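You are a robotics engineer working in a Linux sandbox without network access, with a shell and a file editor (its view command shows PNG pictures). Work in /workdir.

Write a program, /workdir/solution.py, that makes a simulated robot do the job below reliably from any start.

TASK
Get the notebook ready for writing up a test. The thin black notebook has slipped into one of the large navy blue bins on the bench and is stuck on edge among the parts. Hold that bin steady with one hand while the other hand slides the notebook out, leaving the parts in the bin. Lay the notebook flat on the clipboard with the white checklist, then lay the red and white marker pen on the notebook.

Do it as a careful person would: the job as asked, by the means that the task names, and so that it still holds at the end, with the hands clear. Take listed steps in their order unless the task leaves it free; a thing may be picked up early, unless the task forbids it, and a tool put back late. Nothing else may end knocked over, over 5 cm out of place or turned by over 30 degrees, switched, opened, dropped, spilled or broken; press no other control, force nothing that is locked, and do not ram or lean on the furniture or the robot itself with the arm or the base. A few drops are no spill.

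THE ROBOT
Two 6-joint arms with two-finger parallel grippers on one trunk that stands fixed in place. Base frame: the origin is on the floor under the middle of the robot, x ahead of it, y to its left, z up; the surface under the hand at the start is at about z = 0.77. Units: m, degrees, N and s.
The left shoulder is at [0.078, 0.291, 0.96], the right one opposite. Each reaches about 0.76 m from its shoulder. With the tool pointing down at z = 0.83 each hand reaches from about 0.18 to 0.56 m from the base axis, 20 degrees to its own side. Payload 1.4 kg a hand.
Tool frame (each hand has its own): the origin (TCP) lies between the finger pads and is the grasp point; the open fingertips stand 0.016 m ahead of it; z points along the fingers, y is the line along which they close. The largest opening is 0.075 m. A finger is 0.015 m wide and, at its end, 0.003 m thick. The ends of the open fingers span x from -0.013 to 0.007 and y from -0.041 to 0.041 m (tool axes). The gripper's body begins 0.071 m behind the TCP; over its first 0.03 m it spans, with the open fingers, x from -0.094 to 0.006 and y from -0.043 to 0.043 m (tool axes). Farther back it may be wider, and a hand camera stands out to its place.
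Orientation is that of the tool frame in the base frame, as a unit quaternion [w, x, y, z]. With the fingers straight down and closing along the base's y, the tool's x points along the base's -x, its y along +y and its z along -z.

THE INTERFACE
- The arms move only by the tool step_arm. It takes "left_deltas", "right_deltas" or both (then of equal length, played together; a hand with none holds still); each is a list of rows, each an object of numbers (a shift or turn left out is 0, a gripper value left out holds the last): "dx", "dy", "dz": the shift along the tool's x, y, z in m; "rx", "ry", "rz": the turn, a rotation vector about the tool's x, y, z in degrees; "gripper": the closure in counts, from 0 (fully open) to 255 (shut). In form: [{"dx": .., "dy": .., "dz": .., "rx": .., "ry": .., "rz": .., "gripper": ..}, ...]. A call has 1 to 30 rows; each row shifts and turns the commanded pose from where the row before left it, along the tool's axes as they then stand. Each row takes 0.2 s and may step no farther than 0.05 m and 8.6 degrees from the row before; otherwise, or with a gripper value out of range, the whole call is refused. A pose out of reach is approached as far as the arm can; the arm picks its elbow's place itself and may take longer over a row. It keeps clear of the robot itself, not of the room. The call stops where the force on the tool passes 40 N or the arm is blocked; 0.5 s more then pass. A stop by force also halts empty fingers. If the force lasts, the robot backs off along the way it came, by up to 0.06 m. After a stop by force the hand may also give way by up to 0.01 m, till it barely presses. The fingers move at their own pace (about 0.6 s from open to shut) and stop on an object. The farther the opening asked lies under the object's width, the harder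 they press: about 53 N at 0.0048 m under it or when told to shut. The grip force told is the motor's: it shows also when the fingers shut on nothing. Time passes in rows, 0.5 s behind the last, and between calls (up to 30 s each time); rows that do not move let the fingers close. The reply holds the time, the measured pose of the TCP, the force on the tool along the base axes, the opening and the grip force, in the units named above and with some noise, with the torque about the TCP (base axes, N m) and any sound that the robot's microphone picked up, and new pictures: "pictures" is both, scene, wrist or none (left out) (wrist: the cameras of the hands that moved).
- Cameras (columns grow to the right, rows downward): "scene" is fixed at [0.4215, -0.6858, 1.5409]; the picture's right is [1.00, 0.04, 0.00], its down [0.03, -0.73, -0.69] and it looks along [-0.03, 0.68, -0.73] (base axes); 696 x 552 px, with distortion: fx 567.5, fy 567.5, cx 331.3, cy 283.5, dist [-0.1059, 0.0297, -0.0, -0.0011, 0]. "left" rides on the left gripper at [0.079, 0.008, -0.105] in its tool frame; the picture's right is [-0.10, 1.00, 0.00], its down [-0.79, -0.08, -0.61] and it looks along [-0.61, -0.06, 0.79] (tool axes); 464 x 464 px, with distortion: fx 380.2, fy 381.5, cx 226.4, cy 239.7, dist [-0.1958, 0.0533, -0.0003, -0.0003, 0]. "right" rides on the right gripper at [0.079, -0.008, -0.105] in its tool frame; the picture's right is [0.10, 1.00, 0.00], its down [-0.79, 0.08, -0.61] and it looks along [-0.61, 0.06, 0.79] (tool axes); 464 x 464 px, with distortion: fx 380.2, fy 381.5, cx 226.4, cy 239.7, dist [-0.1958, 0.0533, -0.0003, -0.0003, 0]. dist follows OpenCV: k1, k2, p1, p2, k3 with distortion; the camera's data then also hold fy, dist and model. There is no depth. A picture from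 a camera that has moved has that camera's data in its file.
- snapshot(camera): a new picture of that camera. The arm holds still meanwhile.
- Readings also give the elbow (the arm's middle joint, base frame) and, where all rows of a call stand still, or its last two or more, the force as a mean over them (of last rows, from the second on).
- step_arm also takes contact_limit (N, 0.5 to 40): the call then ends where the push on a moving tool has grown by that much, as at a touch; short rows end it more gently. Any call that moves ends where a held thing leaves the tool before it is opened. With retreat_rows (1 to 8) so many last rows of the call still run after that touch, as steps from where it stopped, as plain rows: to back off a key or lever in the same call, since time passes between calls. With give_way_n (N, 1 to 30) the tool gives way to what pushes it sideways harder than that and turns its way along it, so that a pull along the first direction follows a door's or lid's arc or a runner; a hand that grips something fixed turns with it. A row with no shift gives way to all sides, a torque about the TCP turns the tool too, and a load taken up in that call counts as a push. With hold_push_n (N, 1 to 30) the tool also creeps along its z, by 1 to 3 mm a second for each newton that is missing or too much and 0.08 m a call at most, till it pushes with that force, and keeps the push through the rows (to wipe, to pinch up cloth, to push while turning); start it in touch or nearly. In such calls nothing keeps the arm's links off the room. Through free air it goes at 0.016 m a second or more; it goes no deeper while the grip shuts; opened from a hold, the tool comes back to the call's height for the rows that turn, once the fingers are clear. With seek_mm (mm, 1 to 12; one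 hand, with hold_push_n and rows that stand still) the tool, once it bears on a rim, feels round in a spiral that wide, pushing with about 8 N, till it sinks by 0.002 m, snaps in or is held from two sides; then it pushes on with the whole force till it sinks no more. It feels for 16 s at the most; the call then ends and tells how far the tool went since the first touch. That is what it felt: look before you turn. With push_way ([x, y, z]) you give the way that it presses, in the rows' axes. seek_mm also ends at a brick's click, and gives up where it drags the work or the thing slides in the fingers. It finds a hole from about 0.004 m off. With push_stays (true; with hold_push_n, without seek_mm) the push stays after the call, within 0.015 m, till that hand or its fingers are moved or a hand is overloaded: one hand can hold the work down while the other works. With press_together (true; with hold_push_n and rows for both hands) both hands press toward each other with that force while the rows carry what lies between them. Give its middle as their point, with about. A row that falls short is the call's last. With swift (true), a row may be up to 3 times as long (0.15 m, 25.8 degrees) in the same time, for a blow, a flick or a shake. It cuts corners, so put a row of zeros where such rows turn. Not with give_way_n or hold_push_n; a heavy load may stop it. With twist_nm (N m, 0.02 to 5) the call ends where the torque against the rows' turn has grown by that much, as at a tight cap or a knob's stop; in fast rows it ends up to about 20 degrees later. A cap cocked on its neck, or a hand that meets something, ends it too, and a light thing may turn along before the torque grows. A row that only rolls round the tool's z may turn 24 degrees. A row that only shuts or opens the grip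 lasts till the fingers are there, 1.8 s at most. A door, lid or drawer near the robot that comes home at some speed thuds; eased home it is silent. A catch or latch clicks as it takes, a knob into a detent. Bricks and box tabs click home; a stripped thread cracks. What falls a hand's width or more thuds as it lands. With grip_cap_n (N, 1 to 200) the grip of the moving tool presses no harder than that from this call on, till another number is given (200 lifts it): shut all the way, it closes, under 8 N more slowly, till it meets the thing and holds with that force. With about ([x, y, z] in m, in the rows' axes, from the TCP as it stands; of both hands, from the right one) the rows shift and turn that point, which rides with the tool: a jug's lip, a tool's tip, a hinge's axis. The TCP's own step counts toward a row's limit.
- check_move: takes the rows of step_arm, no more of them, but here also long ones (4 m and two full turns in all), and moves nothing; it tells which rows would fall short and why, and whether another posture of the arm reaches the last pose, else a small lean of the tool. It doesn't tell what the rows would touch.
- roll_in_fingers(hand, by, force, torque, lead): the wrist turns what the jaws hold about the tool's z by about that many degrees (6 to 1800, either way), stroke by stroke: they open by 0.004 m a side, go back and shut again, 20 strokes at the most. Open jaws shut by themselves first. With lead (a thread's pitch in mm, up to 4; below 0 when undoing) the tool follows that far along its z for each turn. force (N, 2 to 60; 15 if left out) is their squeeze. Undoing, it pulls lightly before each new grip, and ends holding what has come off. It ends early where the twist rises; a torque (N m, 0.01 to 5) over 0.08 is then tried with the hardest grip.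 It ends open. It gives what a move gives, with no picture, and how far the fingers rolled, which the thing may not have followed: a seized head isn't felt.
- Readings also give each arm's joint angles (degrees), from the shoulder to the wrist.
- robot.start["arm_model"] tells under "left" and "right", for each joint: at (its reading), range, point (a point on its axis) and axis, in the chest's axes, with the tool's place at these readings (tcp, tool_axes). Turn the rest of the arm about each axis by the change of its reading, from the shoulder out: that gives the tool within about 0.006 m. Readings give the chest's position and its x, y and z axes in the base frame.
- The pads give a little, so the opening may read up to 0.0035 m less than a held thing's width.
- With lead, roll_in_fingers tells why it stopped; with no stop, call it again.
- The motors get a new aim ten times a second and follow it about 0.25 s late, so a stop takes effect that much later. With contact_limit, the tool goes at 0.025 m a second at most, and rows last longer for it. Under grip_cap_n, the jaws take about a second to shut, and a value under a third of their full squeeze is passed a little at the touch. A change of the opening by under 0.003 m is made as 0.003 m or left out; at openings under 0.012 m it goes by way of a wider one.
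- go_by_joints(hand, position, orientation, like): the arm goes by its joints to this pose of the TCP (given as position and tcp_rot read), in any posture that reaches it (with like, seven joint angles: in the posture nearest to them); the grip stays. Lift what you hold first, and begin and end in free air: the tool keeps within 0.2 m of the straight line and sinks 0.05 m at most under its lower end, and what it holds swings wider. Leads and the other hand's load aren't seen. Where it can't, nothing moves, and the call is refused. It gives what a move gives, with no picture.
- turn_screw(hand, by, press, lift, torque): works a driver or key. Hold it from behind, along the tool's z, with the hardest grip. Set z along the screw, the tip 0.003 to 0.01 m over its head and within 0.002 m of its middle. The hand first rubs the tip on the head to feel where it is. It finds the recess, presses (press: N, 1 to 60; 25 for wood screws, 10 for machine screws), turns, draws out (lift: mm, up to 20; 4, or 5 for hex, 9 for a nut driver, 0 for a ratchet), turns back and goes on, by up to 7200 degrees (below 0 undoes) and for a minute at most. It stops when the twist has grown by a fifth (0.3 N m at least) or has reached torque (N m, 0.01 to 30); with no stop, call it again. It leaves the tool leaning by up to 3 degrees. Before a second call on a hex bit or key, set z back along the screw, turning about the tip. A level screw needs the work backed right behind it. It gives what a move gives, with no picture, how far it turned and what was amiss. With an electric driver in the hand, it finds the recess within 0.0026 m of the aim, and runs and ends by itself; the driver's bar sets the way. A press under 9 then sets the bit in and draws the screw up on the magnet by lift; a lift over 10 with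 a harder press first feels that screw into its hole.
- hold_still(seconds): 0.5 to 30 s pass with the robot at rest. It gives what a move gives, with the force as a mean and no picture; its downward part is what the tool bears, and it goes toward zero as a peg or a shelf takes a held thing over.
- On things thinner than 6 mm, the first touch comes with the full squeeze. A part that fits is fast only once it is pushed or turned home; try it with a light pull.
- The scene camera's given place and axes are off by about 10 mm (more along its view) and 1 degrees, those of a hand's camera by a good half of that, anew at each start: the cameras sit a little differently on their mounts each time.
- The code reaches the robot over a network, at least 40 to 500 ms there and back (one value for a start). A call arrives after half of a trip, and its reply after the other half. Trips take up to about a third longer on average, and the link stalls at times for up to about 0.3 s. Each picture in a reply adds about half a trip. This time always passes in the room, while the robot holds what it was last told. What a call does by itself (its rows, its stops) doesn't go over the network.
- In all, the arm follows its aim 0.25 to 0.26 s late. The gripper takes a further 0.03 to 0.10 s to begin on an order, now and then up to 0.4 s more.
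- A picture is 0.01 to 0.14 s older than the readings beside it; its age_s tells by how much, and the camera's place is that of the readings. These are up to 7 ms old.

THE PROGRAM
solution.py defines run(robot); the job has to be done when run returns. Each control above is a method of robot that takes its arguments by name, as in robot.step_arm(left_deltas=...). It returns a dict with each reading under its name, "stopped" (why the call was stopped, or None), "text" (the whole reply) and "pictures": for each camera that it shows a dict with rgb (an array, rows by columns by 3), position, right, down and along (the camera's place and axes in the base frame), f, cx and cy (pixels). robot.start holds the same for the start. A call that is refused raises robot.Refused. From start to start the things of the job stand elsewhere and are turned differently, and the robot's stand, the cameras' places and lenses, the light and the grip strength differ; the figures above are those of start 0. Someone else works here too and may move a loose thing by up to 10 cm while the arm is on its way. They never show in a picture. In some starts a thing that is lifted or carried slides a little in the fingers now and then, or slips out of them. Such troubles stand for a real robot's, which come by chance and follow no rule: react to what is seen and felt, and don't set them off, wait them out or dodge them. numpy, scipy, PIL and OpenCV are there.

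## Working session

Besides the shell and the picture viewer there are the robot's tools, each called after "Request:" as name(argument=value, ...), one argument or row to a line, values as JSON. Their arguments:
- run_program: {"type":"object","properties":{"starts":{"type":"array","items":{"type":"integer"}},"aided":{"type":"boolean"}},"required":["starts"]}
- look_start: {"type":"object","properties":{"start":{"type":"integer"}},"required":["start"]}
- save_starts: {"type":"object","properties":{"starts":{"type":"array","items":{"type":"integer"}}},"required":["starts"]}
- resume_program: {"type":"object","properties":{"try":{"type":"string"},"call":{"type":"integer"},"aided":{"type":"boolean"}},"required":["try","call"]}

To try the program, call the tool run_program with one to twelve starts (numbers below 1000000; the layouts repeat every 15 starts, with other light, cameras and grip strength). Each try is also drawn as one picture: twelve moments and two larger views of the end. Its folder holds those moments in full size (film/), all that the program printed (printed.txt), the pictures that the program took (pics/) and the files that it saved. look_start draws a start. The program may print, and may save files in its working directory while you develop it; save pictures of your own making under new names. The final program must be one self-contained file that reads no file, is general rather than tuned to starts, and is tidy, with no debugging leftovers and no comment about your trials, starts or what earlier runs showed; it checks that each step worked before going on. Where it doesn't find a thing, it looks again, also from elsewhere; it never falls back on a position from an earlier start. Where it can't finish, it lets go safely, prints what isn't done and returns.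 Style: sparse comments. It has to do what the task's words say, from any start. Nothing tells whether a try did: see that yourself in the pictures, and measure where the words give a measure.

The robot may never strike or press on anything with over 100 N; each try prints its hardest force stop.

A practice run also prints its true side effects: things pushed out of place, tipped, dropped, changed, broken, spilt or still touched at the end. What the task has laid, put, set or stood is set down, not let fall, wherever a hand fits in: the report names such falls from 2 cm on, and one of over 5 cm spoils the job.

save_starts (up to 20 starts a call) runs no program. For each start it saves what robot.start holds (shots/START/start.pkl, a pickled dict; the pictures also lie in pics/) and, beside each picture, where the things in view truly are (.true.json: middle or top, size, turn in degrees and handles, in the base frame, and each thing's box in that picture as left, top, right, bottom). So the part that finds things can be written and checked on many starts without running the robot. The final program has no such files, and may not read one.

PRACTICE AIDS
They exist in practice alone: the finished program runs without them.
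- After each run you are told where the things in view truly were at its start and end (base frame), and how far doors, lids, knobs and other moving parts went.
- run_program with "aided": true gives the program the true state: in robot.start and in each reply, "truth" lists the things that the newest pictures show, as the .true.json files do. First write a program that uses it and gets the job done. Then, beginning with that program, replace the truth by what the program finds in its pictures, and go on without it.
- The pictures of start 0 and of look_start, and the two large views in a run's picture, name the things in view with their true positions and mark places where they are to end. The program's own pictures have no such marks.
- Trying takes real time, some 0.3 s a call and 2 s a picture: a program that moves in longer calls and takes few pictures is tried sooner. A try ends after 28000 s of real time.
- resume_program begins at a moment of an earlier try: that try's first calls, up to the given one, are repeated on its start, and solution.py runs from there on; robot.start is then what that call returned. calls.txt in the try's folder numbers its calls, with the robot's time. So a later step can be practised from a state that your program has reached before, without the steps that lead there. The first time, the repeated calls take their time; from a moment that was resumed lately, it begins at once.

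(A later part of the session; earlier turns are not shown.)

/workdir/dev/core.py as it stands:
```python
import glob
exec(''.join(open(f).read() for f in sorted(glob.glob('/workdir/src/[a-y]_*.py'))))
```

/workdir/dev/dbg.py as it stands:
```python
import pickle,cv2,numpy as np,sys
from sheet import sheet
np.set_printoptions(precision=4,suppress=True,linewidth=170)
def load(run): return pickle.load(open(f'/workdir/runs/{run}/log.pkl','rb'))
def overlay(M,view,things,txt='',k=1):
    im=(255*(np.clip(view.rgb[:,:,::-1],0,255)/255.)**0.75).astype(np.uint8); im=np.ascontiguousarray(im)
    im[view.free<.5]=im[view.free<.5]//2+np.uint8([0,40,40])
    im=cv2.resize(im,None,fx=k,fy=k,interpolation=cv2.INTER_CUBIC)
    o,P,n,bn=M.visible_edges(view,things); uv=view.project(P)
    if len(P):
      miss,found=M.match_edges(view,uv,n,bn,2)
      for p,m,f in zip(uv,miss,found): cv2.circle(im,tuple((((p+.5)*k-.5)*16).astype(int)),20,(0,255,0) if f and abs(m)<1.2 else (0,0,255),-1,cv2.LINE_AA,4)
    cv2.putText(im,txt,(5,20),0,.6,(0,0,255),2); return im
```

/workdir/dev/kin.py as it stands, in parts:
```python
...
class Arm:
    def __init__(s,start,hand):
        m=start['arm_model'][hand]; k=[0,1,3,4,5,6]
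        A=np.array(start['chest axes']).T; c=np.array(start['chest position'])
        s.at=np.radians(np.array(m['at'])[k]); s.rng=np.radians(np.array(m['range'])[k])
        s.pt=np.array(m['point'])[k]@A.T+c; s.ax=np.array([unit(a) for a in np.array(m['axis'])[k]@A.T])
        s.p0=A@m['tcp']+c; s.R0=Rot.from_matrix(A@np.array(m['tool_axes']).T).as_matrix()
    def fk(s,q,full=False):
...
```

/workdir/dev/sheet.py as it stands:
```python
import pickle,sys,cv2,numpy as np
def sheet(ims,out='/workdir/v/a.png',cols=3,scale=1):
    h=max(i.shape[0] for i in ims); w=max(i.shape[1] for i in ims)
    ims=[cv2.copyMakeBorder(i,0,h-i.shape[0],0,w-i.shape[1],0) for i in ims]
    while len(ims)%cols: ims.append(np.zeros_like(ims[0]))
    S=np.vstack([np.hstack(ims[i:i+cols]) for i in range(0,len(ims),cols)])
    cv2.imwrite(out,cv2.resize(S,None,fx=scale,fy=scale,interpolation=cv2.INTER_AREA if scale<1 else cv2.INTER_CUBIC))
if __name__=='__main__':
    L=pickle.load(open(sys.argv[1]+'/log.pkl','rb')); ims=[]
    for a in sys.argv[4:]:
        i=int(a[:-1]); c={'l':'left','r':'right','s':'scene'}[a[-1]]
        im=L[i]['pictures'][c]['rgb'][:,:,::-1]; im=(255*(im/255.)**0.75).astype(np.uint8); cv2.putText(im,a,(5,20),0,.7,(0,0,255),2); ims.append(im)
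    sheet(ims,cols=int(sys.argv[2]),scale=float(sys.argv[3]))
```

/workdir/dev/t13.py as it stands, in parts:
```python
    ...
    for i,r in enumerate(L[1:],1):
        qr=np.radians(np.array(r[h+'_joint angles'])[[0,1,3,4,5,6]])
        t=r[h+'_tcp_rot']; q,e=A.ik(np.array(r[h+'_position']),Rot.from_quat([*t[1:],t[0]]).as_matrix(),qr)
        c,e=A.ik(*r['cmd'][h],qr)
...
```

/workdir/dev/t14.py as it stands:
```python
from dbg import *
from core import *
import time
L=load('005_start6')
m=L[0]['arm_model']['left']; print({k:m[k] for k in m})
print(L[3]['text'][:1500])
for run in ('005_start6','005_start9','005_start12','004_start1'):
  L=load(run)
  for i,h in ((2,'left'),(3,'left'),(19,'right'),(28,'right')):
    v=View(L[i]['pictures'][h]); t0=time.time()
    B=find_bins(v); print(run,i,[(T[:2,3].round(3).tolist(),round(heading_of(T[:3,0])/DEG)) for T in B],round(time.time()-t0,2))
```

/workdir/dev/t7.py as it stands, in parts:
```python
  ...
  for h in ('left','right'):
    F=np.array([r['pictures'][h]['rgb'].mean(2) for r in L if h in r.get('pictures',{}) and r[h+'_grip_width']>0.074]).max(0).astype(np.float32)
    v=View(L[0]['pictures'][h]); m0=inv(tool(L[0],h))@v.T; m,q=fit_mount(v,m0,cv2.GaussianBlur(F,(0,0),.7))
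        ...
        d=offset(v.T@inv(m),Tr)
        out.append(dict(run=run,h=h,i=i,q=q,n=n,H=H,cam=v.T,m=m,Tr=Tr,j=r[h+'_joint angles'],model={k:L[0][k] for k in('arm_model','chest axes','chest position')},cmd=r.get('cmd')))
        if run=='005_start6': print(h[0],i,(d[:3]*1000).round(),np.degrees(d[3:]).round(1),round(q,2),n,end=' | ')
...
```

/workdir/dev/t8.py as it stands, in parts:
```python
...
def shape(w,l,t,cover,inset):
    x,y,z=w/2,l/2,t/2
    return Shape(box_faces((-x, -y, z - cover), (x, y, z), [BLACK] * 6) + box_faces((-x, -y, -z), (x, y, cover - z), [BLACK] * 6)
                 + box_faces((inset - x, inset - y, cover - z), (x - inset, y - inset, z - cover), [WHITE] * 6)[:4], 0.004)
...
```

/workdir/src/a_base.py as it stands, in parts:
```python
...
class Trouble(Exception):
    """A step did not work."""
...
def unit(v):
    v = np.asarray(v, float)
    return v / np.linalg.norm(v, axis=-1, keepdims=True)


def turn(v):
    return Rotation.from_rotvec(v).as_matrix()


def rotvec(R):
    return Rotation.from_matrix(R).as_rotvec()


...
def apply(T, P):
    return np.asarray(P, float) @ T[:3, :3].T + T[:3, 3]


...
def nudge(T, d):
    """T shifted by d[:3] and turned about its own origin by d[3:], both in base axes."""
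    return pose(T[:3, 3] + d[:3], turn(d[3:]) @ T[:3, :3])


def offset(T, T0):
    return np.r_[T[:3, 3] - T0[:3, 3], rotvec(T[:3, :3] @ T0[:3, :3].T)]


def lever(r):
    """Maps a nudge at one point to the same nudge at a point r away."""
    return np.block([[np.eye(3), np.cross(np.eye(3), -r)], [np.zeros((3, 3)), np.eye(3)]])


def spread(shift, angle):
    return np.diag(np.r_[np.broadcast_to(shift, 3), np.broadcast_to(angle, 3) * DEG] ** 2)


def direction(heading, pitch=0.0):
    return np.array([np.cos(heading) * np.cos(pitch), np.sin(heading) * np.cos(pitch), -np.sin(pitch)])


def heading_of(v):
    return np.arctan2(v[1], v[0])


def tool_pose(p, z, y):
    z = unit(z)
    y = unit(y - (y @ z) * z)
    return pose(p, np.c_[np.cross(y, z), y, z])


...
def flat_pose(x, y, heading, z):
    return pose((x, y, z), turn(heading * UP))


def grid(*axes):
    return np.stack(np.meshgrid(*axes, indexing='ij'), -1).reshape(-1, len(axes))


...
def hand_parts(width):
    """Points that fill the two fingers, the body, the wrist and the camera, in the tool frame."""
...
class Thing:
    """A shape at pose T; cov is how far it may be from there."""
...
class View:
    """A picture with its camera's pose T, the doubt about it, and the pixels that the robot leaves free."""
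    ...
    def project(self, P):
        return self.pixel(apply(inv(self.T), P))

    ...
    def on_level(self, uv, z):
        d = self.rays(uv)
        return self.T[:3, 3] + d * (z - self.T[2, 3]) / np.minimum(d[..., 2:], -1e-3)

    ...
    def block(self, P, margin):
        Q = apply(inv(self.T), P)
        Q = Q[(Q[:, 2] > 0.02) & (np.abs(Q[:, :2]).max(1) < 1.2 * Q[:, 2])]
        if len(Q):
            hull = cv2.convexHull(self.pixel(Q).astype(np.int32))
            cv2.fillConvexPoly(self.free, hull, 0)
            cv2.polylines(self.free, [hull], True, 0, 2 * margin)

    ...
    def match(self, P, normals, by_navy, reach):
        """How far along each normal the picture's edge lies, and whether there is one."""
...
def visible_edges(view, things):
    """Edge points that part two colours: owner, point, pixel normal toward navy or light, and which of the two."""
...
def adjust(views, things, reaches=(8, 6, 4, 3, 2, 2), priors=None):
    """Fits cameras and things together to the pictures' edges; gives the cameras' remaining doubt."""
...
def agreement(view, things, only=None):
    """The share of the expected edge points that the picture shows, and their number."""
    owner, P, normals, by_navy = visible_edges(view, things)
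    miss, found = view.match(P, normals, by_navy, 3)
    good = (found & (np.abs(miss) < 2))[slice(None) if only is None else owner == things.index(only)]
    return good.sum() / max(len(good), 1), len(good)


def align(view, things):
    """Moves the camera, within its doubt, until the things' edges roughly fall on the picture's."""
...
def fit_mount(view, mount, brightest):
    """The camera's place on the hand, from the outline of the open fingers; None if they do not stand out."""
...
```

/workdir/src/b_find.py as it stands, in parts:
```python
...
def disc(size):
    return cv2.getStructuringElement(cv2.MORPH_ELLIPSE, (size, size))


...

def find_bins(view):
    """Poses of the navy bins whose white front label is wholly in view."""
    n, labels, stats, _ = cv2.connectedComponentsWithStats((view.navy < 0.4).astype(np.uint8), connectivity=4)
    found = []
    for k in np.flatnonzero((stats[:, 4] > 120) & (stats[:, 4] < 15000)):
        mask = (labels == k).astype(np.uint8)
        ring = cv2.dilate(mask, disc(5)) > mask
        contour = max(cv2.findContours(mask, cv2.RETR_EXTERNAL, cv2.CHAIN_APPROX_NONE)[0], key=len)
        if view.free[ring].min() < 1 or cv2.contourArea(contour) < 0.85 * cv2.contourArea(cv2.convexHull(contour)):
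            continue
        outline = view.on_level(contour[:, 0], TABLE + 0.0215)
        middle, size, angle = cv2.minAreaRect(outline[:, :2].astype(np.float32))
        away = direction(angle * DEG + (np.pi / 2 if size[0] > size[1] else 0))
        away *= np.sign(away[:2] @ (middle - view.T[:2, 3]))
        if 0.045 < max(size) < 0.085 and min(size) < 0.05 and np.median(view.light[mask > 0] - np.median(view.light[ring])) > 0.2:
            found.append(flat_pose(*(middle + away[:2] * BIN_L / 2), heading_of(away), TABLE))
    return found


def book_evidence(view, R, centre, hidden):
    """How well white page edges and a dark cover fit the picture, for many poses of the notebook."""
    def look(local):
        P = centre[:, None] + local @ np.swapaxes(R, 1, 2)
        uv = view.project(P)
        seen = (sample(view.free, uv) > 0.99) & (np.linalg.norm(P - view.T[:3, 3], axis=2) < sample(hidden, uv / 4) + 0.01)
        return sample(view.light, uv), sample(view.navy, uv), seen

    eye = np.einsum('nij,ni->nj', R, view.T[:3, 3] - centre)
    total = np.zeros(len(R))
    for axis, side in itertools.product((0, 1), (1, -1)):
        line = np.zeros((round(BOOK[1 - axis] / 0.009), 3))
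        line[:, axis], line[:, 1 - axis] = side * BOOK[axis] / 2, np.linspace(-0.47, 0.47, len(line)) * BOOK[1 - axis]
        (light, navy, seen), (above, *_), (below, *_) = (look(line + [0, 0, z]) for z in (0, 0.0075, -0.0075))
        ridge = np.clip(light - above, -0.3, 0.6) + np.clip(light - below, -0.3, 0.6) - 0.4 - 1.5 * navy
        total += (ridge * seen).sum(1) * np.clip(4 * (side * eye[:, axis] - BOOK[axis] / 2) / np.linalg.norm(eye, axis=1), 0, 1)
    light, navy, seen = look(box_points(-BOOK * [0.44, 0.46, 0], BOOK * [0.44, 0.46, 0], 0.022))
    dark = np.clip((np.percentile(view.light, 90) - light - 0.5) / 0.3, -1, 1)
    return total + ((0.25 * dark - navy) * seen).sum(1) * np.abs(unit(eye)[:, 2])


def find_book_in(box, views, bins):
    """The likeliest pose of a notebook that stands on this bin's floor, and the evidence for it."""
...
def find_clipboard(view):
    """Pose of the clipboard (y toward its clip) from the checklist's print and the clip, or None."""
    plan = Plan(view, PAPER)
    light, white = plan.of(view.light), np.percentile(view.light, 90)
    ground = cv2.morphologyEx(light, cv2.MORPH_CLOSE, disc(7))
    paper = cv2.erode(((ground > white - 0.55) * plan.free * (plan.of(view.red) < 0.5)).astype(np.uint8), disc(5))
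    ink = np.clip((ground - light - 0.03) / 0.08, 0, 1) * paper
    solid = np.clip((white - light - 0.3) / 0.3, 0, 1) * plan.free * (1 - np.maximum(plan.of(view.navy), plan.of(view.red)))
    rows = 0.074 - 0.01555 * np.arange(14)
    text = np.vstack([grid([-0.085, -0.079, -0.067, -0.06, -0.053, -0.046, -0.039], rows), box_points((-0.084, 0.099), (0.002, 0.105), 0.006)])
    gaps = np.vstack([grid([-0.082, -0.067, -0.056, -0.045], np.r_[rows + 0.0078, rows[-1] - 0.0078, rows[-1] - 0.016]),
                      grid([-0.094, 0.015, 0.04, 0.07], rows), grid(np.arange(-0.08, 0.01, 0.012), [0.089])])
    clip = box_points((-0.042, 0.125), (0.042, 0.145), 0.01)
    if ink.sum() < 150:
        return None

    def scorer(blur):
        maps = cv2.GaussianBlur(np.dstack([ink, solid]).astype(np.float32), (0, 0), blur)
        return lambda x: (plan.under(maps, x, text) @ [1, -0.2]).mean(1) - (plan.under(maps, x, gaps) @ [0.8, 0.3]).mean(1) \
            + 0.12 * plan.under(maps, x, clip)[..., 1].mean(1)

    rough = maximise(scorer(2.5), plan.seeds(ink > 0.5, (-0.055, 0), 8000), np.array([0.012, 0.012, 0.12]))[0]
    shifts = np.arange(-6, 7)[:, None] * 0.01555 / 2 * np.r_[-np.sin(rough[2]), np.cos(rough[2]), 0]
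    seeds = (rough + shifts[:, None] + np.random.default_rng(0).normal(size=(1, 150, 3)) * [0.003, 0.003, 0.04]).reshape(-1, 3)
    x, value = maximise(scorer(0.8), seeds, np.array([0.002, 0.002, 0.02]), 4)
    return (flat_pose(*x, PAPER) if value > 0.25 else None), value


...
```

```bash
cd /workdir && cat > src/c_hand.py <<'E'
# ---------------------------------------------------------------- arms

class Arm:
    JOINTS = [0, 1, 3, 4, 5, 6]
    MASSES = np.array([1.47, 0.98, 0.46, 0.4, 0.7])

    def __init__(self, start, name):
        model, chest = start['arm_model'][name], pose(start['chest position'], np.array(start['chest axes']).T)
        self.home, self.range = (np.array(model[key])[self.JOINTS] * DEG for key in ('at', 'range'))
        self.points = apply(chest, model['point'])[self.JOINTS]
        self.axes = unit(np.array(model['axis'])[self.JOINTS] @ chest[:3, :3].T)
        self.tool = pose(apply(chest, model['tcp']), turn(rotvec(chest[:3, :3] @ np.array(model['tool_axes']).T)))

    def state(self, q):
        """The tool's pose and Jacobian, and each joint's place and link rotation."""
        T, links = np.eye(4), []
        for R, p in zip(turn(self.axes * (q - self.home)[:, None]), self.points):
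            T = T @ pose(p - R @ p, R)
            links.append(T)
        links, T = np.array(links), T @ self.tool
        turns = links[:, :3, :3]
        points, axes = np.einsum('nij,nj->ni', turns, self.points) + links[:, :3, 3], np.einsum('nij,nj->ni', turns, self.axes)
        return T, np.hstack([np.cross(axes, T[:3, 3] - points), axes]).T, points, turns

    def solve(self, goal, q):
        weight = np.repeat([1, 0.2], 3)
        for _ in range(40):
            T, J = self.state(q)[:2]
            miss, J = offset(goal, T) * weight, J * weight[:, None]
            if np.linalg.norm(miss) < 5e-5:
                break
            step = J.T @ np.linalg.solve(J @ J.T + 5e-5 * np.eye(6), miss)
            q = np.clip(q + step * min(1, 0.4 / np.abs(step).max()), *self.range.T)
        return q, np.linalg.norm(miss)

    def margin(self, q):
        """Angle left to the nearest joint limit; a nearly straight elbow counts as one."""
        return min((q - self.range[:, 0] - [0, 0, 15 * DEG, 0, 0, 0]).min(), (self.range[:, 1] - q).min())

    def error_basis(self, q):
        """Ways in which the true tool may differ from its reading, each at its usual size."""
        T, J, points, turns = self.state(q)
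        joints = np.vstack([points, T[:3, 3]])
        centres = (joints[[1, 2, 3, 4, 5]] + joints[[2, 3, 3, 4, 6]]) / 2
        load = np.array([np.cross(self.MASSES[max(j - 1, 0):] @ (centres[max(j - 1, 0):] - points[j]), -9.81 * UP) @ J[3:, j]
                         for j in range(6)])
        columns = [J * np.repeat([0.0094, 0.035], 3), J * load * np.repeat([0.0005, 0.004], 3),
                   J * np.tanh(load / 0.15) * 0.008, J * np.sin(q) * 0.02, J * np.cos(q) * 0.02]
        sizes = [(0.008, 0.01)] + [(0.0015, 0.001)] * 5 + [(0.006, 0.01)]
        for at, R, size in zip(joints, [np.eye(3), *turns], sizes):
            columns.append(lever(T[:3, 3] - at) @ np.kron(np.diag(size), R))
        return np.hstack(columns)


class Hand:
    """Moves a tool to true poses, learning from its camera how the readings err."""
    PLAY = np.array([0.13, 0.6, 0.35, 0.2, 0.22, 0.25]) * DEG
    LOCAL = np.diag(np.repeat([0.002, 0.006], 3))

    def __init__(self, robot, name):
        self.robot, self.name, self.side = robot, name, 1 if name == 'left' else -1
        self.arm = Arm(robot.start, name)
        self.q = self.arm.home
        self.note(robot.start)
        self.command, self.slack, self.anchor = self.read, np.zeros(6), self.q
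        first = View(robot.start['pictures'][name])
        self.mount = self.nominal = inv(self.read) @ first.T
        self.brightest, self.calibrated = first.rgb.mean(2), False
        self.mean = np.zeros(self.basis(self.q).shape[1])
        self.doubt = np.eye(len(self.mean))
        self.held = None

    def note(self, reply):
        w, x, y, z = reply[self.name + '_tcp_rot']
        self.read = pose(reply[self.name + '_position'], Rotation.from_quat([x, y, z, w]).as_matrix())
        self.q = self.arm.solve(self.read, np.array(reply[self.name + '_joint angles'])[Arm.JOINTS] * DEG)[0]
        self.width = reply[self.name + '_grip_width']

    def nearness(self, q):
        return np.exp(-((q - self.anchor) ** 2).sum() / 0.5)

    def basis(self, q):
        return np.hstack([self.arm.error_basis(q), self.LOCAL * self.nearness(q)])

    def pose_at(self, q):
        return nudge(self.arm.state(q)[0], self.basis(q) @ self.mean) @ self.nominal @ inv(self.mount)

    @property
    def pose(self):
        return self.pose_at(self.q)

    def joints(self, T, seed=None, margin=0.0):
        """Joint angles that put the true tool at T, or None."""
        T = T @ self.mount @ inv(self.nominal)
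        q = np.array([-heading_of(T[:2, 3] - self.arm.points[0, :2]), 0.4, 1.3, 0.8, 1.57, 0]) if seed is None else seed
        for limit in (0.03, 0.005, 3e-4):
            q, miss = self.arm.solve(nudge(T, -self.basis(q) @ self.mean), q)
            if miss > limit:
                return None
        return q if self.arm.margin(q) > margin - 10 * DEG * (margin == 0) else None

    def call(self, rows, **options):
        reply = self.robot.step_arm(**{self.name + '_deltas': rows}, **options)
        self.note(reply)
        return reply

    def follow(self, goal, pace):
        """Goes by the joints to goal, leading each by the lag that friction gives it."""
        start, travel = self.q, goal - self.q
        lead = np.clip(self.arm.solve(self.command, start)[0] - start - self.PLAY * self.slack, -3 * DEG, 3 * DEG)
        length = sum(np.abs(self.arm.state(start + s * travel)[1] @ travel) for s in (0.2, 0.5, 0.8)) / 3
        n = int(max(np.linalg.norm(length[:3]), 0.25 * np.linalg.norm(length[3:])) / pace) + 1
        rows = []
        for i in range(1, n + 1):
            self.slack = np.clip(self.slack + travel / n / (0.25 * DEG), -1, 1)
            T = self.arm.state(np.clip(start + travel * i / n + lead + self.PLAY * self.slack, *self.arm.range.T))[0]
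            while True:
                step = inv(self.command) @ T
                step = np.r_[step[:3, 3], rotvec(step[:3, :3]) / DEG]
                share = min(1, 0.045 / (np.linalg.norm(step[:3]) + 1e-9), 8 / (np.linalg.norm(step[3:]) + 1e-9))
                rows.append(dict(zip(('dx', 'dy', 'dz', 'rx', 'ry', 'rz'), map(float, share * step))))
                self.command = self.command @ pose(share * step[:3], turn(share * step[3:] * DEG))
                if share == 1:
                    break
        for i in range(0, len(rows), 30):
            reply = self.call(rows[i:i + 30])
            if reply['stopped'] or 'out of reach' in reply['text']:
                self.command, self.slack = self.read, np.zeros(6)
                raise Trouble(f"the {self.name} arm was stopped: {reply['stopped'] or 'out of reach'}")

    def reach(self, T, seed=None):
        q = self.joints(T, seed)
        if q is None:
            raise Trouble(f'the {self.name} hand cannot reach {T[:3, 3].round(3)}')
        return q

    def go(self, T, pace=0.03):
        self.follow(self.reach(T), pace)

    def slide(self, T, stride=0.02, pace=0.008, give=0.012):
        """Goes straight to T, correcting itself after each stride."""
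        start = self.pose
        way = offset(T, start)
        n = int(max(np.linalg.norm(way[:3]), 0.12 * np.linalg.norm(way[3:])) / stride) + 1
        for i in range(1, n + 1):
            goal = nudge(start, way * i / n)
            self.follow(self.reach(goal, self.q), pace)
            if np.linalg.norm(goal[:3, 3] - self.pose[:3, 3]) > give:
                raise Trouble(f'the {self.name} hand is held up')

    def settle(self, T, tries=4):
        for _ in range(tries):
            miss = offset(T, self.pose)
            if np.linalg.norm(miss[:3]) < 0.0012 and np.linalg.norm(miss[3:]) < 0.8 * DEG:
                break
            self.follow(self.reach(T, self.q), 0.008)

    def open(self, width=OPEN, rows=1):
        steps = np.linspace(self.width, width, rows + 1)[1:]
        self.call([{'gripper': round(255 * (1 - min(w, OPEN) / OPEN))} for w in steps] + [{}])
        self.held = None

    def shut(self, force):
        self.call([{'gripper': 255}, {}, {}], grip_cap_n=force)

    def mask_self(self, view):
        finger = np.vstack([FINGER, [[0.006, 0.024, -0.071], [-0.08, 0, -0.071]]]) + [0, self.width / 2, 0]
        tool, margin = view.T @ inv(self.mount), 4 if self.calibrated else 22
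        for side in (1, -1):
            view.block(apply(tool, finger * [1, side, 1]), margin)
        slide = view.project(apply(tool, grid([0.007], np.linspace(-0.06, 0.06, 9), [-0.056]))) - [0, margin]
        cv2.fillPoly(view.free, [np.vstack([slide, slide[::-1] + [0, 500]]).astype(np.int32)], 0)

    def mask_in(self, view, margin):
        """Blanks this arm out of another camera's picture."""
        for part in hand_parts(self.width):
            view.block(apply(self.pose, part), margin)
        joints, ball = self.arm.state(self.q)[2], 0.05 * unit(grid(*[[-1, -0.4, 0.4, 1]] * 3))
        for a, b in zip(joints[1:], joints[2:]):
            view.block(np.vstack([a + ball, b + ball]), margin)

    def picture(self):
        """A new view from this hand, placed as well as is known so far."""
        near = self.nearness(self.q)
        self.mean[-6:] *= near
        self.doubt[-6:] *= near
        self.doubt[:, -6:] *= near
        self.doubt[-6:, -6:] += (1 - near ** 2 + 0.1) * np.eye(6)
        self.anchor = self.q
        view = View(self.robot.snapshot(camera=self.name)['pictures'][self.name])
        if not self.calibrated and self.width > OPEN - 0.001:
            self.brightest = np.maximum(self.brightest, view.rgb.mean(2))
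            mount = fit_mount(view, self.nominal, self.brightest)
            self.mount, self.calibrated = (self.nominal, False) if mount is None else (mount, True)
        view.T = self.pose @ self.mount
        view.basis = lever(view.T[:3, 3] - self.read[:3, 3]) @ self.basis(self.q)
        view.cov = view.basis @ self.doubt @ view.basis.T
        self.mask_self(view)
        return view

    def learn(self, view, expected, cov):
        gain = self.doubt @ view.basis.T @ np.linalg.inv(view.cov)
        self.mean += gain @ offset(view.T, expected)
        self.doubt += gain @ (cov - view.cov) @ gain.T
        view.cov = cov


E
cd dev && cat > t15.py <<'E'
from dbg import *
from core import *
import time,types
for run in ('005_start6','005_start9','005_start12','004_start1'):
  L=load(run)
  print([ (L[i]['left_grip_width']) for i in (4,5,6,7)])
  for h,seq in (('left',(0,2,3,12,16)),('right',(0,1,18,19,27,28))):
    H=Hand(types.SimpleNamespace(start=L[0]),h); b=H.brightest; out=[]
    for i in seq:
        v=View(L[i]['pictures'][h]); b=np.maximum(b,v.rgb.mean(2)); m=fit_mount(v,H.nominal,b)
        out.append(None if m is None else (offset(m,H.nominal)*np.repeat([1000,57.3],3)).round(1).tolist())
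    print(run,h,*out,sep='\n    ')
t0=time.time(); T=tool_pose([.47,.17,1.03],direction(-20*DEG,72*DEG),direction(70*DEG)); H=Hand(types.SimpleNamespace(start=L[0]),'left'); print(H.joints(T)/DEG,time.time()-t0,H.basis(H.q).shape)
print(lever(np.array([1.,0,0]))@[0,0,0,0,0,1])
E
python3 t15.py
```

```text
[0.075, 0.0459, 0.022, 0.0]
005_start6
    left
    [0.8, -1.0, -4.0, -0.1, 0.1, 0.1]
    [0.8, -0.9, -4.2, -0.1, 0.1, 0.1]
    [0.9, -0.9, -4.3, -0.1, 0.1, 0.1]
    [0.9, -0.9, -4.3, -0.1, 0.1, 0.1]
    [0.9, -0.9, -4.3, -0.1, 0.1, 0.1]
005_start6
    right
    [-12.5, 0.2, 3.9, 0.0, -0.1, 0.0]
    [-12.5, 0.2, 3.9, 0.0, -0.1, 0.0]
    [-12.4, 0.1, 3.9, 0.0, -0.1, 0.0]
    [-12.4, 0.2, 3.8, 0.0, -0.1, -0.0]
    [-12.4, 0.2, 3.8, 0.0, -0.1, 0.0]
    [-12.4, 0.2, 3.9, 0.0, -0.1, -0.0]
[0.075, 0.046, 0.022, 0.0]
005_start9
    left
    [-1.9, -2.8, -5.6, -0.1, -0.0, 0.2]
    [-1.9, -2.8, -5.6, -0.1, -0.0, 0.2]
    [-1.9, -2.8, -5.7, -0.1, -0.1, 0.2]
    [-1.9, -2.8, -5.8, -0.2, -0.0, 0.2]
    [-1.9, -2.8, -5.8, -0.2, -0.0, 0.2]
005_start9
    right
    [5.2, 1.6, -2.8, 0.2, 0.1, -0.1]
    [5.2, 1.7, -2.8, 0.2, 0.1, -0.1]
    [5.1, 1.8, -2.9, 0.3, 0.1, -0.1]
    [5.0, 1.7, -2.8, 0.3, 0.1, -0.1]
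    [5.0, 1.8, -2.8, 0.3, 0.1, -0.1]
    [5.1, 1.7, -2.9, 0.3, 0.1, -0.1]
[0.075, 0.046, 0.022, 0.0]
005_start12
    left
    [-2.5, -1.6, 3.0, -0.2, -0.0, 0.1]
    [-2.5, -1.6, 3.0, -0.2, -0.0, 0.1]
    [-2.6, -1.6, 3.0, -0.2, 0.0, 0.1]
    [-2.6, -1.6, 3.0, -0.2, 0.0, 0.1]
    [-2.6, -1.6, 3.0, -0.2, 0.0, 0.1]
005_start12
    right
    [-6.8, -2.2, -1.0, -0.0, -0.1, 0.1]
    [-6.8, -2.2, -1.0, -0.0, -0.1, 0.1]
    [-6.8, -2.2, -1.0, -0.0, -0.1, 0.1]
    [-6.8, -2.2, -1.0, 0.0, -0.1, 0.0]
    [-6.8, -2.2, -1.1, 0.0, -0.1, 0.0]
    [-6.8, -2.2, -1.0, -0.0, -0.1, 0.0]
[0.075, 0.046, 0.0221, 0.0]
004_start1
    left
    [-3.0, -0.2, -1.8, -0.2, -0.1, 0.2]
    [-3.0, -0.1, -1.8, -0.3, -0.1, 0.2]
    [-3.0, -0.1, -1.8, -0.2, -0.1, 0.2]
    [-3.0, -0.1, -1.8, -0.2, -0.1, 0.2]
    [-3.0, -0.1, -1.8, -0.2, -0.1, 0.2]
004_start1
    right
    [0.9, 2.2, 0.8, -0.2, 0.1, 0.0]
    [0.9, 2.2, 0.8, -0.2, 0.1, 0.1]
    [1.0, 2.1, 1.0, -0.2, 0.0, 0.1]
    [1.1, 2.0, 1.0, -0.3, -0.0, 0.1]
    [1.1, 2.0, 1.1, -0.3, -0.0, 0.1]
    [1.1, 2.1, 1.0, -0.3, -0.0, 0.1]
[17.539  32.4399 50.6423 78.9319 89.2408 -2.3359] 0.009051322937011719 (6, 78)
[0. 1. 0. 0. 0. 1.]
```

```bash
cd /workdir && python3 - <<'E'
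import re
s=open('src/b_find.py').read()
s=s.replace("""    n, labels, stats, _ = cv2.connectedComponentsWithStats((view.navy < 0.4).astype(np.uint8), connectivity=4)
    found = []
    for k in np.flatnonzero((stats[:, 4] > 120) & (stats[:, 4] < 15000)):
        mask = (labels == k).astype(np.uint8)
""","""    other = cv2.morphologyEx((view.navy < 0.3).astype(np.uint8), cv2.MORPH_OPEN, disc(5))
    n, labels, stats, _ = cv2.connectedComponentsWithStats(other, connectivity=4)
    found = []
    for k in np.flatnonzero((stats[:, 4] > 120) & (stats[:, 4] < 15000)):
        mask = (labels == k).astype(np.uint8)
""")
s=s.replace("return (flat_pose(*x, PAPER) if value > 0.25 else None), value","return flat_pose(*x, PAPER) if value > 0.25 else None")
open('src/b_find.py','w').write(s)
E
cd dev && sed -i 's/^m=L.*//; s/^print(L\[3.*//' t14.py && python3 t14.py
cat > dbg.py <<'E'
import pickle,cv2,numpy as np,sys,json
from sheet import sheet
import core as M
np.set_printoptions(precision=4,suppress=True,linewidth=170)
def load(run): return pickle.load(open(f'/workdir/runs/{run}/log.pkl','rb'))
def overlay(view,things,txt='',k=1):
    im=(255*(np.clip(view.rgb[:,:,::-1],0,255)/255.)**0.75).astype(np.uint8); im=np.ascontiguousarray(im)
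    im[view.free<.5]=im[view.free<.5]//2+np.uint8([0,40,40])
    im=cv2.resize(im,None,fx=k,fy=k,interpolation=cv2.INTER_CUBIC)
    if things:
      o,P,n,bn=M.visible_edges(view,things); uv=view.project(P)
      if len(P):
        miss,found=view.match(P,n,bn,3)
        for p,m,f in zip(uv,miss,found): cv2.circle(im,tuple((((p+.5)*k-.5)*16).astype(int)),20,(0,255,0) if f and abs(m)<2 else (0,0,255),-1,cv2.LINE_AA,4)
    cv2.putText(im,txt,(5,20),0,.6,(0,0,255),2); return im
class Replay:
    def __init__(s,L): s.L=L; s.start=L[0]; s.i=0
    def snapshot(s,camera): return s.L[s.i]
E
cat > t16.py <<'E'
from dbg import *
from core import *
import time
ims=[]
for run in ('005_start6','005_start9','005_start12','004_start1'):
  L=load(run); R=Replay(L); H=Hand(R,'left'); bins=[]; views=[]
  for i in (2,3):
    R.i=i; H.note(L[i]); v=H.picture(); T0=v.T; t0=time.time()
    if not bins: bins=[Thing(BIN_SHAPE,T,spread([.02,.02,.0003],[.1,.1,6])) for T in find_bins(v)]
    align(v,bins); cov=adjust([v],bins,(12,8,6,4,3,2,2),[T0]+[b.T for b in bins])[0]
    print(run,i,agreement(v,bins),offset(v.T,T0),[(b.T[:3,3].round(3).tolist(),round(heading_of(b.T[:3,0])/DEG,1)) for b in bins],round(time.time()-t0,1))
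    for b in bins: b.cov=spread([.0007,.0007,.0003],[.1,.1,.3])
    cov=adjust([v],bins,(2,),[T0]+[b.T for b in bins])[0]
    H.learn(v,T0,cov); views.append(v)
  for b in bins:
    t0=time.time(); T,val=find_book_in(b,views,bins); Tb=inv(b.T)@T; print('  book',round(val,1),Tb[:3,3],Tb[:3,1],Tb[:3,2],round(time.time()-t0,1))
    if b.T[1,3]>0: book=Thing(BOOK_SHAPE,T,spread(.006,5))
  for v in views: v.cov=spread(.001,.2)
  adjust(views,bins+[book]); box=max(bins,key=lambda b:b.T[1,3]); Tb=inv(box.T)@book.T; print('  refined',Tb[:3,3],Tb[:3,1],Tb[:3,2],[agreement(v,bins+[book],book) for v in views])
  ims+=[overlay(v,bins+[book]) for v in views]
Tb=inv(flat_pose(.714,.065,-26*DEG,.77)); print('true',apply(Tb,[.687,.088,.836]),Tb[:3,:3]@[.858,-.393,-.33],Tb[:3,:3]@[.5,.495,.71])
sheet(ims,cols=4,scale=.9)
E
python3 t16.py
```

```text
005_start6 2 [] 0.0
005_start6 3 [([0.747, 0.05], -24), ([0.692, -0.072], -24)] 0.0
005_start6 19 [([0.601, -0.169], -22), ([0.646, -0.056], -22)] 0.0
005_start6 28 [([0.545, -0.27], -20)] 0.0
005_start9 2 [([0.722, 0.068], -26), ([0.669, -0.044], -25)] 0.0
005_start9 3 [([0.721, 0.065], -25), ([0.668, -0.047], -25)] 0.01
005_start9 19 [([0.633, -0.142], -30), ([0.705, -0.02], -30)] 0.0
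005_start9 28 [([0.583, -0.284], -34), ([0.608, -0.12], 74)] 0.0
005_start12 2 [([0.656, -0.062], -32), ([0.724, 0.046], -32)] 0.0
005_start12 3 [([0.722, 0.045], -33), ([0.652, -0.062], -33)] 0.0
005_start12 19 [([0.593, -0.17], -24), ([0.642, -0.063], -25), ([0.688, 0.04], -25)] 0.0
005_start12 28 [([0.489, -0.394], -23), ([0.539, -0.279], -24)] 0.0
004_start1 2 [([0.724, 0.087], -19), ([0.683, -0.033], -19), ([0.641, -0.153], -19)] 0.01
004_start1 3 [([0.722, 0.081], -19), ([0.681, -0.04], -19)] 0.0
004_start1 19 [([0.602, -0.15], -30), ([0.667, -0.036], -30)] 0.0
004_start1 28 [([0.476, -0.382], -33), ([0.544, -0.278], -33)] 0.01Traceback (most recent call last):
  File "/workdir/dev/t16.py", line 10, in <module>
    align(v,bins); cov=adjust([v],bins,(12,8,6,4,3,2,2),[T0]+[b.T for b in bins])[0]
    ~~~~~^^^^^^^^
  File "<string>", line 364, in align
  File "<string>", line 305, in visible_edges
ValueError: need at least one array to concatenate
```

```bash
cd /workdir/dev && cat > t17.py <<'E'
from dbg import *
from core import *
ims=[]
for run,i,h in (('005_start6',2,'left'),('005_start9',28,'right')):
  L=load(run); v=View(L[i]['pictures'][h])
  ims+=[overlay(v,[]),cv2.cvtColor((v.navy*255).astype(np.uint8),cv2.COLOR_GRAY2BGR)]
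  print(v.rgb[185,100:130:6],v.rgb[178,100:130:6])
sheet(ims,cols=2,scale=1.4)
E
python3 t17.py
```

```text
[[ 43.0882  42.5967 105.434 ]
 [ 43.2322  40.0712 104.1268]
 [ 44.519   39.5299 105.6014]
 [ 31.0755  33.8703  98.9539]
 [ 42.9452  40.8494  90.2508]] [[180.7523 151.8369 142.7193]
 [166.815  141.0525 136.7509]
 [150.5188 127.6816 128.9416]
 [148.2477 125.3765 130.7571]
 [137.5777 116.1082 128.123 ]]
[[168.77   160.5534 145.9907]
 [165.885  157.8524 143.0846]
 [170.1611 161.731  147.1204]
 [167.4436 158.9236 144.718 ]
 [168.7936 160.187  145.978 ]] [[177.48   168.5434 153.1724]
 [173.8376 165.3172 150.4399]
 [174.2686 165.206  150.816 ]
 [172.8911 163.3575 149.1717]
 [172.7558 164.3487 150.2225]]
```

View /workdir/v/a.png

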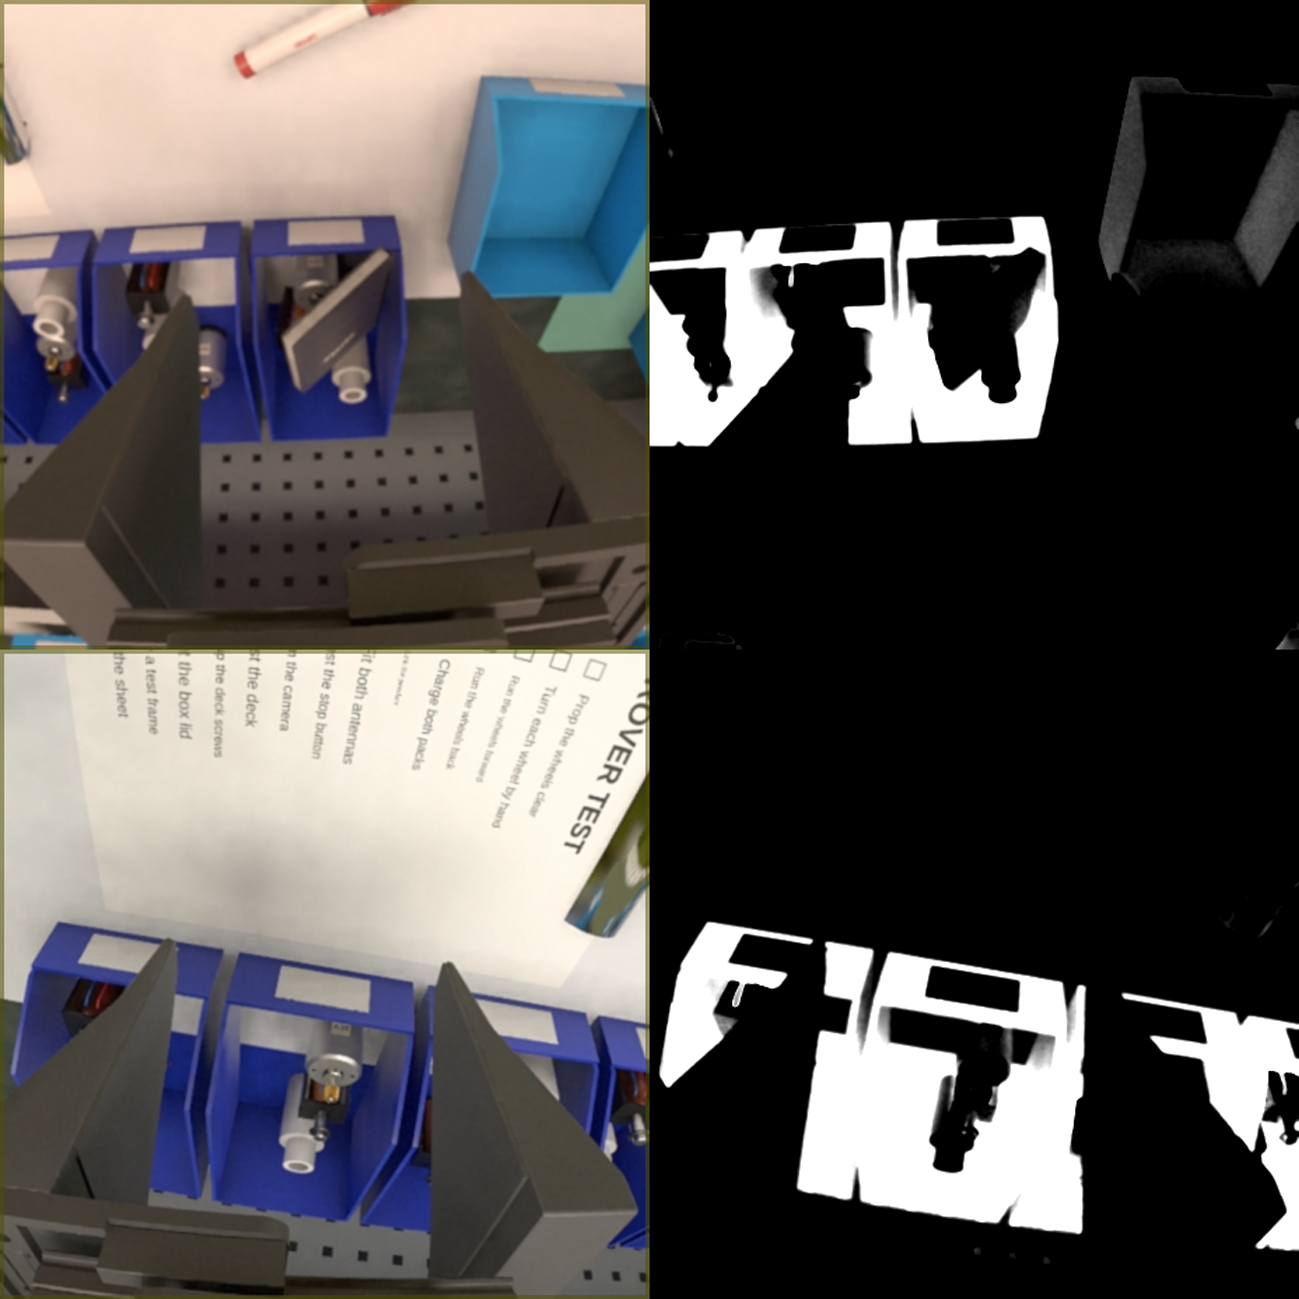

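```bash
cd /workdir && python3 - <<'E'
s=open('src/b_find.py').read()
a=s.index('def find_bins(view):'); b=s.index('def book_evidence')
s=s[:a]+'''def find_bins(view):
    """Likely poses of the navy bins whose white front label is wholly in view; a bin may come twice."""
    for level in (0.35, 0.1):
        other = cv2.morphologyEx((view.navy < level).astype(np.uint8), cv2.MORPH_OPEN, disc(5))
        _, labels, stats, _ = cv2.connectedComponentsWithStats(other, connectivity=4)
        for k in np.flatnonzero((stats[:, 4] > 120) & (stats[:, 4] < 15000)):
            mask = (labels == k).astype(np.uint8)
            ring = cv2.dilate(mask, disc(7)) > mask
            contour = max(cv2.findContours(mask, cv2.RETR_EXTERNAL, cv2.CHAIN_APPROX_NONE)[0], key=len)
            if view.free[ring].min() < 1 or cv2.contourArea(contour) < 0.85 * cv2.contourArea(cv2.convexHull(contour)):
                continue
            outline = view.on_level(contour[:, 0], TABLE + 0.0215)
            middle, size, angle = cv2.minAreaRect(outline[:, :2].astype(np.float32))
            away = direction(angle * DEG + (np.pi / 2 if size[0] > size[1] else 0))
            facing = away[:2] @ unit(middle - view.T[:2, 3])
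            lighter = np.median(view.light[mask > 0]) - np.median(view.light[ring])
            if 0.045 < max(size) < 0.085 and min(size) < 0.06 and lighter > 0.2 and abs(facing) > 0.4:
                away *= np.sign(facing)
                yield flat_pose(*(middle + away[:2] * BIN_L / 2), heading_of(away), TABLE)


'''+s[b:]
open('src/b_find.py','w').write(s)
E
cd dev && sed -i 's/B=find_bins(v)/B=list(find_bins(v))/' t14.py && python3 t14.py
python3 - <<'E'
s=open('t16.py').read()
s=s.replace("    if not bins: bins=[Thing(BIN_SHAPE,T,spread([.02,.02,.0003],[.1,.1,6])) for T in find_bins(v)]\n","""    if not bins:
      for T in find_bins(v):
        if all(np.linalg.norm(T[:3,3]-b.T[:3,3])>.08 for b in bins): bins.append(Thing(BIN_SHAPE,T,spread([.02,.02,.0003],[.1,.1,6])))
    if not bins: continue
""")
open('t16.py','w').write(s)
E
python3 t16.py
```

```text
005_start6 2 [([0.753, 0.052], -25)] 0.01
005_start6 3 [([0.747, 0.05], -24), ([0.692, -0.072], -24), ([0.747, 0.05], -25), ([0.692, -0.072], -24)] 0.01
005_start6 19 [([0.601, -0.168], -21), ([0.646, -0.055], -22), ([0.601, -0.169], -22), ([0.645, -0.056], -22), ([0.688, 0.051], -21)] 0.01
005_start6 28 [([0.546, -0.27], -20), ([0.546, -0.268], -19), ([0.585, -0.309], -18)] 0.01
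005_start9 2 [([0.721, 0.068], -26), ([0.669, -0.044], -25), ([0.721, 0.068], -26), ([0.67, -0.043], -25)] 0.01
005_start9 3 [([0.722, 0.066], -25), ([0.668, -0.047], -26), ([0.722, 0.065], -25), ([0.668, -0.047], -25)] 0.01
005_start9 19 [([0.633, -0.142], -31), ([0.704, -0.021], -31), ([0.633, -0.142], -30), ([0.704, -0.021], -30)] 0.01
005_start9 28 [([0.583, -0.284], -34), ([0.583, -0.284], -34)] 0.01
005_start12 2 [([0.656, -0.063], -32), ([0.724, 0.046], -32), ([0.656, -0.062], -32), ([0.724, 0.047], -32)] 0.01
005_start12 3 [([0.723, 0.048], -32), ([0.652, -0.063], -33), ([0.722, 0.046], -33), ([0.653, -0.062], -33)] 0.01
005_start12 19 [([0.593, -0.171], -25), ([0.642, -0.062], -24), ([0.688, 0.04], -24), ([0.593, -0.171], -24), ([0.642, -0.063], -25), ([0.689, 0.041], -24)] 0.01
005_start12 28 [([0.489, -0.394], -23), ([0.539, -0.279], -24), ([0.489, -0.394], -23), ([0.539, -0.279], -23)] 0.01
004_start1 2 [([0.724, 0.086], -19), ([0.683, -0.033], -19), ([0.724, 0.087], -19), ([0.683, -0.032], -19)] 0.01
004_start1 3 [([0.723, 0.081], -19), ([0.681, -0.04], -19), ([0.722, 0.081], -19), ([0.681, -0.04], -19)] 0.01
004_start1 19 [([0.602, -0.15], -30), ([0.667, -0.036], -30), ([0.602, -0.15], -30), ([0.667, -0.036], -30)] 0.01
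004_start1 28 [([0.476, -0.382], -33), ([0.544, -0.279], -33), ([0.476, -0.381], -33), ([0.544, -0.279], -33)] 0.01
005_start6 2 (np.float64(0.8421052631578947), 152) [ 0.0099 -0.0038 -0.0153  0.0148  0.0325 -0.0019] [([0.73, 0.061, 0.77], np.float64(-24.4))] 0.1
005_start6 3 (np.float64(0.8223684210526315), 152) [ 0.0028  0.0006  0.0035 -0.0017  0.0005  0.0015] [([0.73, 0.061, 0.77], np.float64(-24.5))] 0.1
  book 12.8 [-0.0306  0.0085  0.062 ] [ 0.9505  0.0118 -0.3104] [0.2232 0.669  0.709 ] 0.5
  refined [-0.0313  0.0077  0.0614] [ 0.9506  0.0203 -0.3098] [0.2189 0.6638 0.7152] [(np.float64(0.8852459016393442), 61), (np.float64(0.7142857142857143), 56)]
005_start9 2 (np.float64(0.746938775510204), 245) [ 0.0004 -0.0003  0.0015  0.0024  0.0061 -0.0042] [([0.72, 0.071, 0.77], np.float64(-24.6)), ([0.666, -0.043, 0.77], np.float64(-25.3))] 0.2
005_start9 3 (np.float64(0.861904761904762), 210) [ 0.0007  0.0035  0.0003 -0.0029  0.0031  0.0019] [([0.72, 0.07, 0.77], np.float64(-24.7)), ([0.666, -0.043, 0.77], np.float64(-25.3))] 0.2
  book 7.6 [-0.0525  0.0059  0.0705] [ 0.9157 -0.0134 -0.4016] [0.3023 0.6812 0.6668] 0.5
  book 0.8 [ 0.0829 -0.0077  0.0966] [0.7377 0.3306 0.5886] [ 0.3647 -0.9289  0.0647] 0.5
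  refined [-0.0499  0.008   0.0735] [ 0.9388 -0.0011 -0.3446] [0.2593 0.6609 0.7043] [(np.float64(0.6515151515151515), 66), (np.float64(0.609375), 64)]
005_start12 2 (np.float64(0.782608695652174), 253) [ 0.0068 -0.002  -0.0072 -0.0224  0.0345  0.003 ] [([0.649, -0.062, 0.77], np.float64(-30.2)), ([0.712, 0.046, 0.77], np.float64(-29.7))] 0.2
005_start12 3 (np.float64(0.8720379146919431), 211) [ 0.0004 -0.0019  0.002  -0.0016  0.0016  0.0004] [([0.649, -0.062, 0.77], np.float64(-30.2)), ([0.712, 0.046, 0.77], np.float64(-29.8))] 0.1
  book 1.5 [-0.0036 -0.0048  0.1045] [ 0.7541 -0.1265  0.6444] [-0.2747 -0.9521  0.1346] 0.5
  book 9.4 [-0.0294  0.0074  0.0642] [ 0.9489  0.0329 -0.3138] [0.2217 0.6381 0.7373] 0.5
  refined [-0.0296  0.0067  0.0623] [ 0.9396  0.0283 -0.3412] [0.2403 0.6554 0.716 ] [(np.float64(0.85), 60), (np.float64(0.7678571428571429), 56)]
004_start1 2 (np.float64(0.9013452914798207), 223) [ 0.0015 -0.0025 -0.0031  0.0182 -0.0072 -0.0048] [([0.724, 0.088, 0.77], np.float64(-19.8)), ([0.681, -0.03, 0.77], np.float64(-20.2))] 0.2
004_start1 3 (np.float64(0.9184782608695652), 184) [ 0.0016  0.0061  0.0004 -0.0014 -0.0004 -0.0003] [([0.724, 0.088, 0.77], np.float64(-19.8)), ([0.681, -0.03, 0.77], np.float64(-20.2))] 0.1
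  book 10.5 [-0.0354  0.0068  0.066 ] [ 0.935   0.0053 -0.3545] [0.2524 0.6924 0.676 ] 0.5
  book 2.5 [-0.0073 -0.0154  0.0955] [ 0.5567 -0.1641 -0.8143] [0.4111 0.9063 0.0984] 0.5
  refined [-0.0345  0.0068  0.0652] [ 0.9391  0.0163 -0.3432] [0.2464 0.6643 0.7057] [(np.float64(0.9259259259259259), 54), (np.float64(0.9148936170212766), 47)]
true [-0.0343  0.0088  0.066 ] [ 0.9434  0.0229 -0.33  ] [0.2324 0.6641 0.71  ]
```

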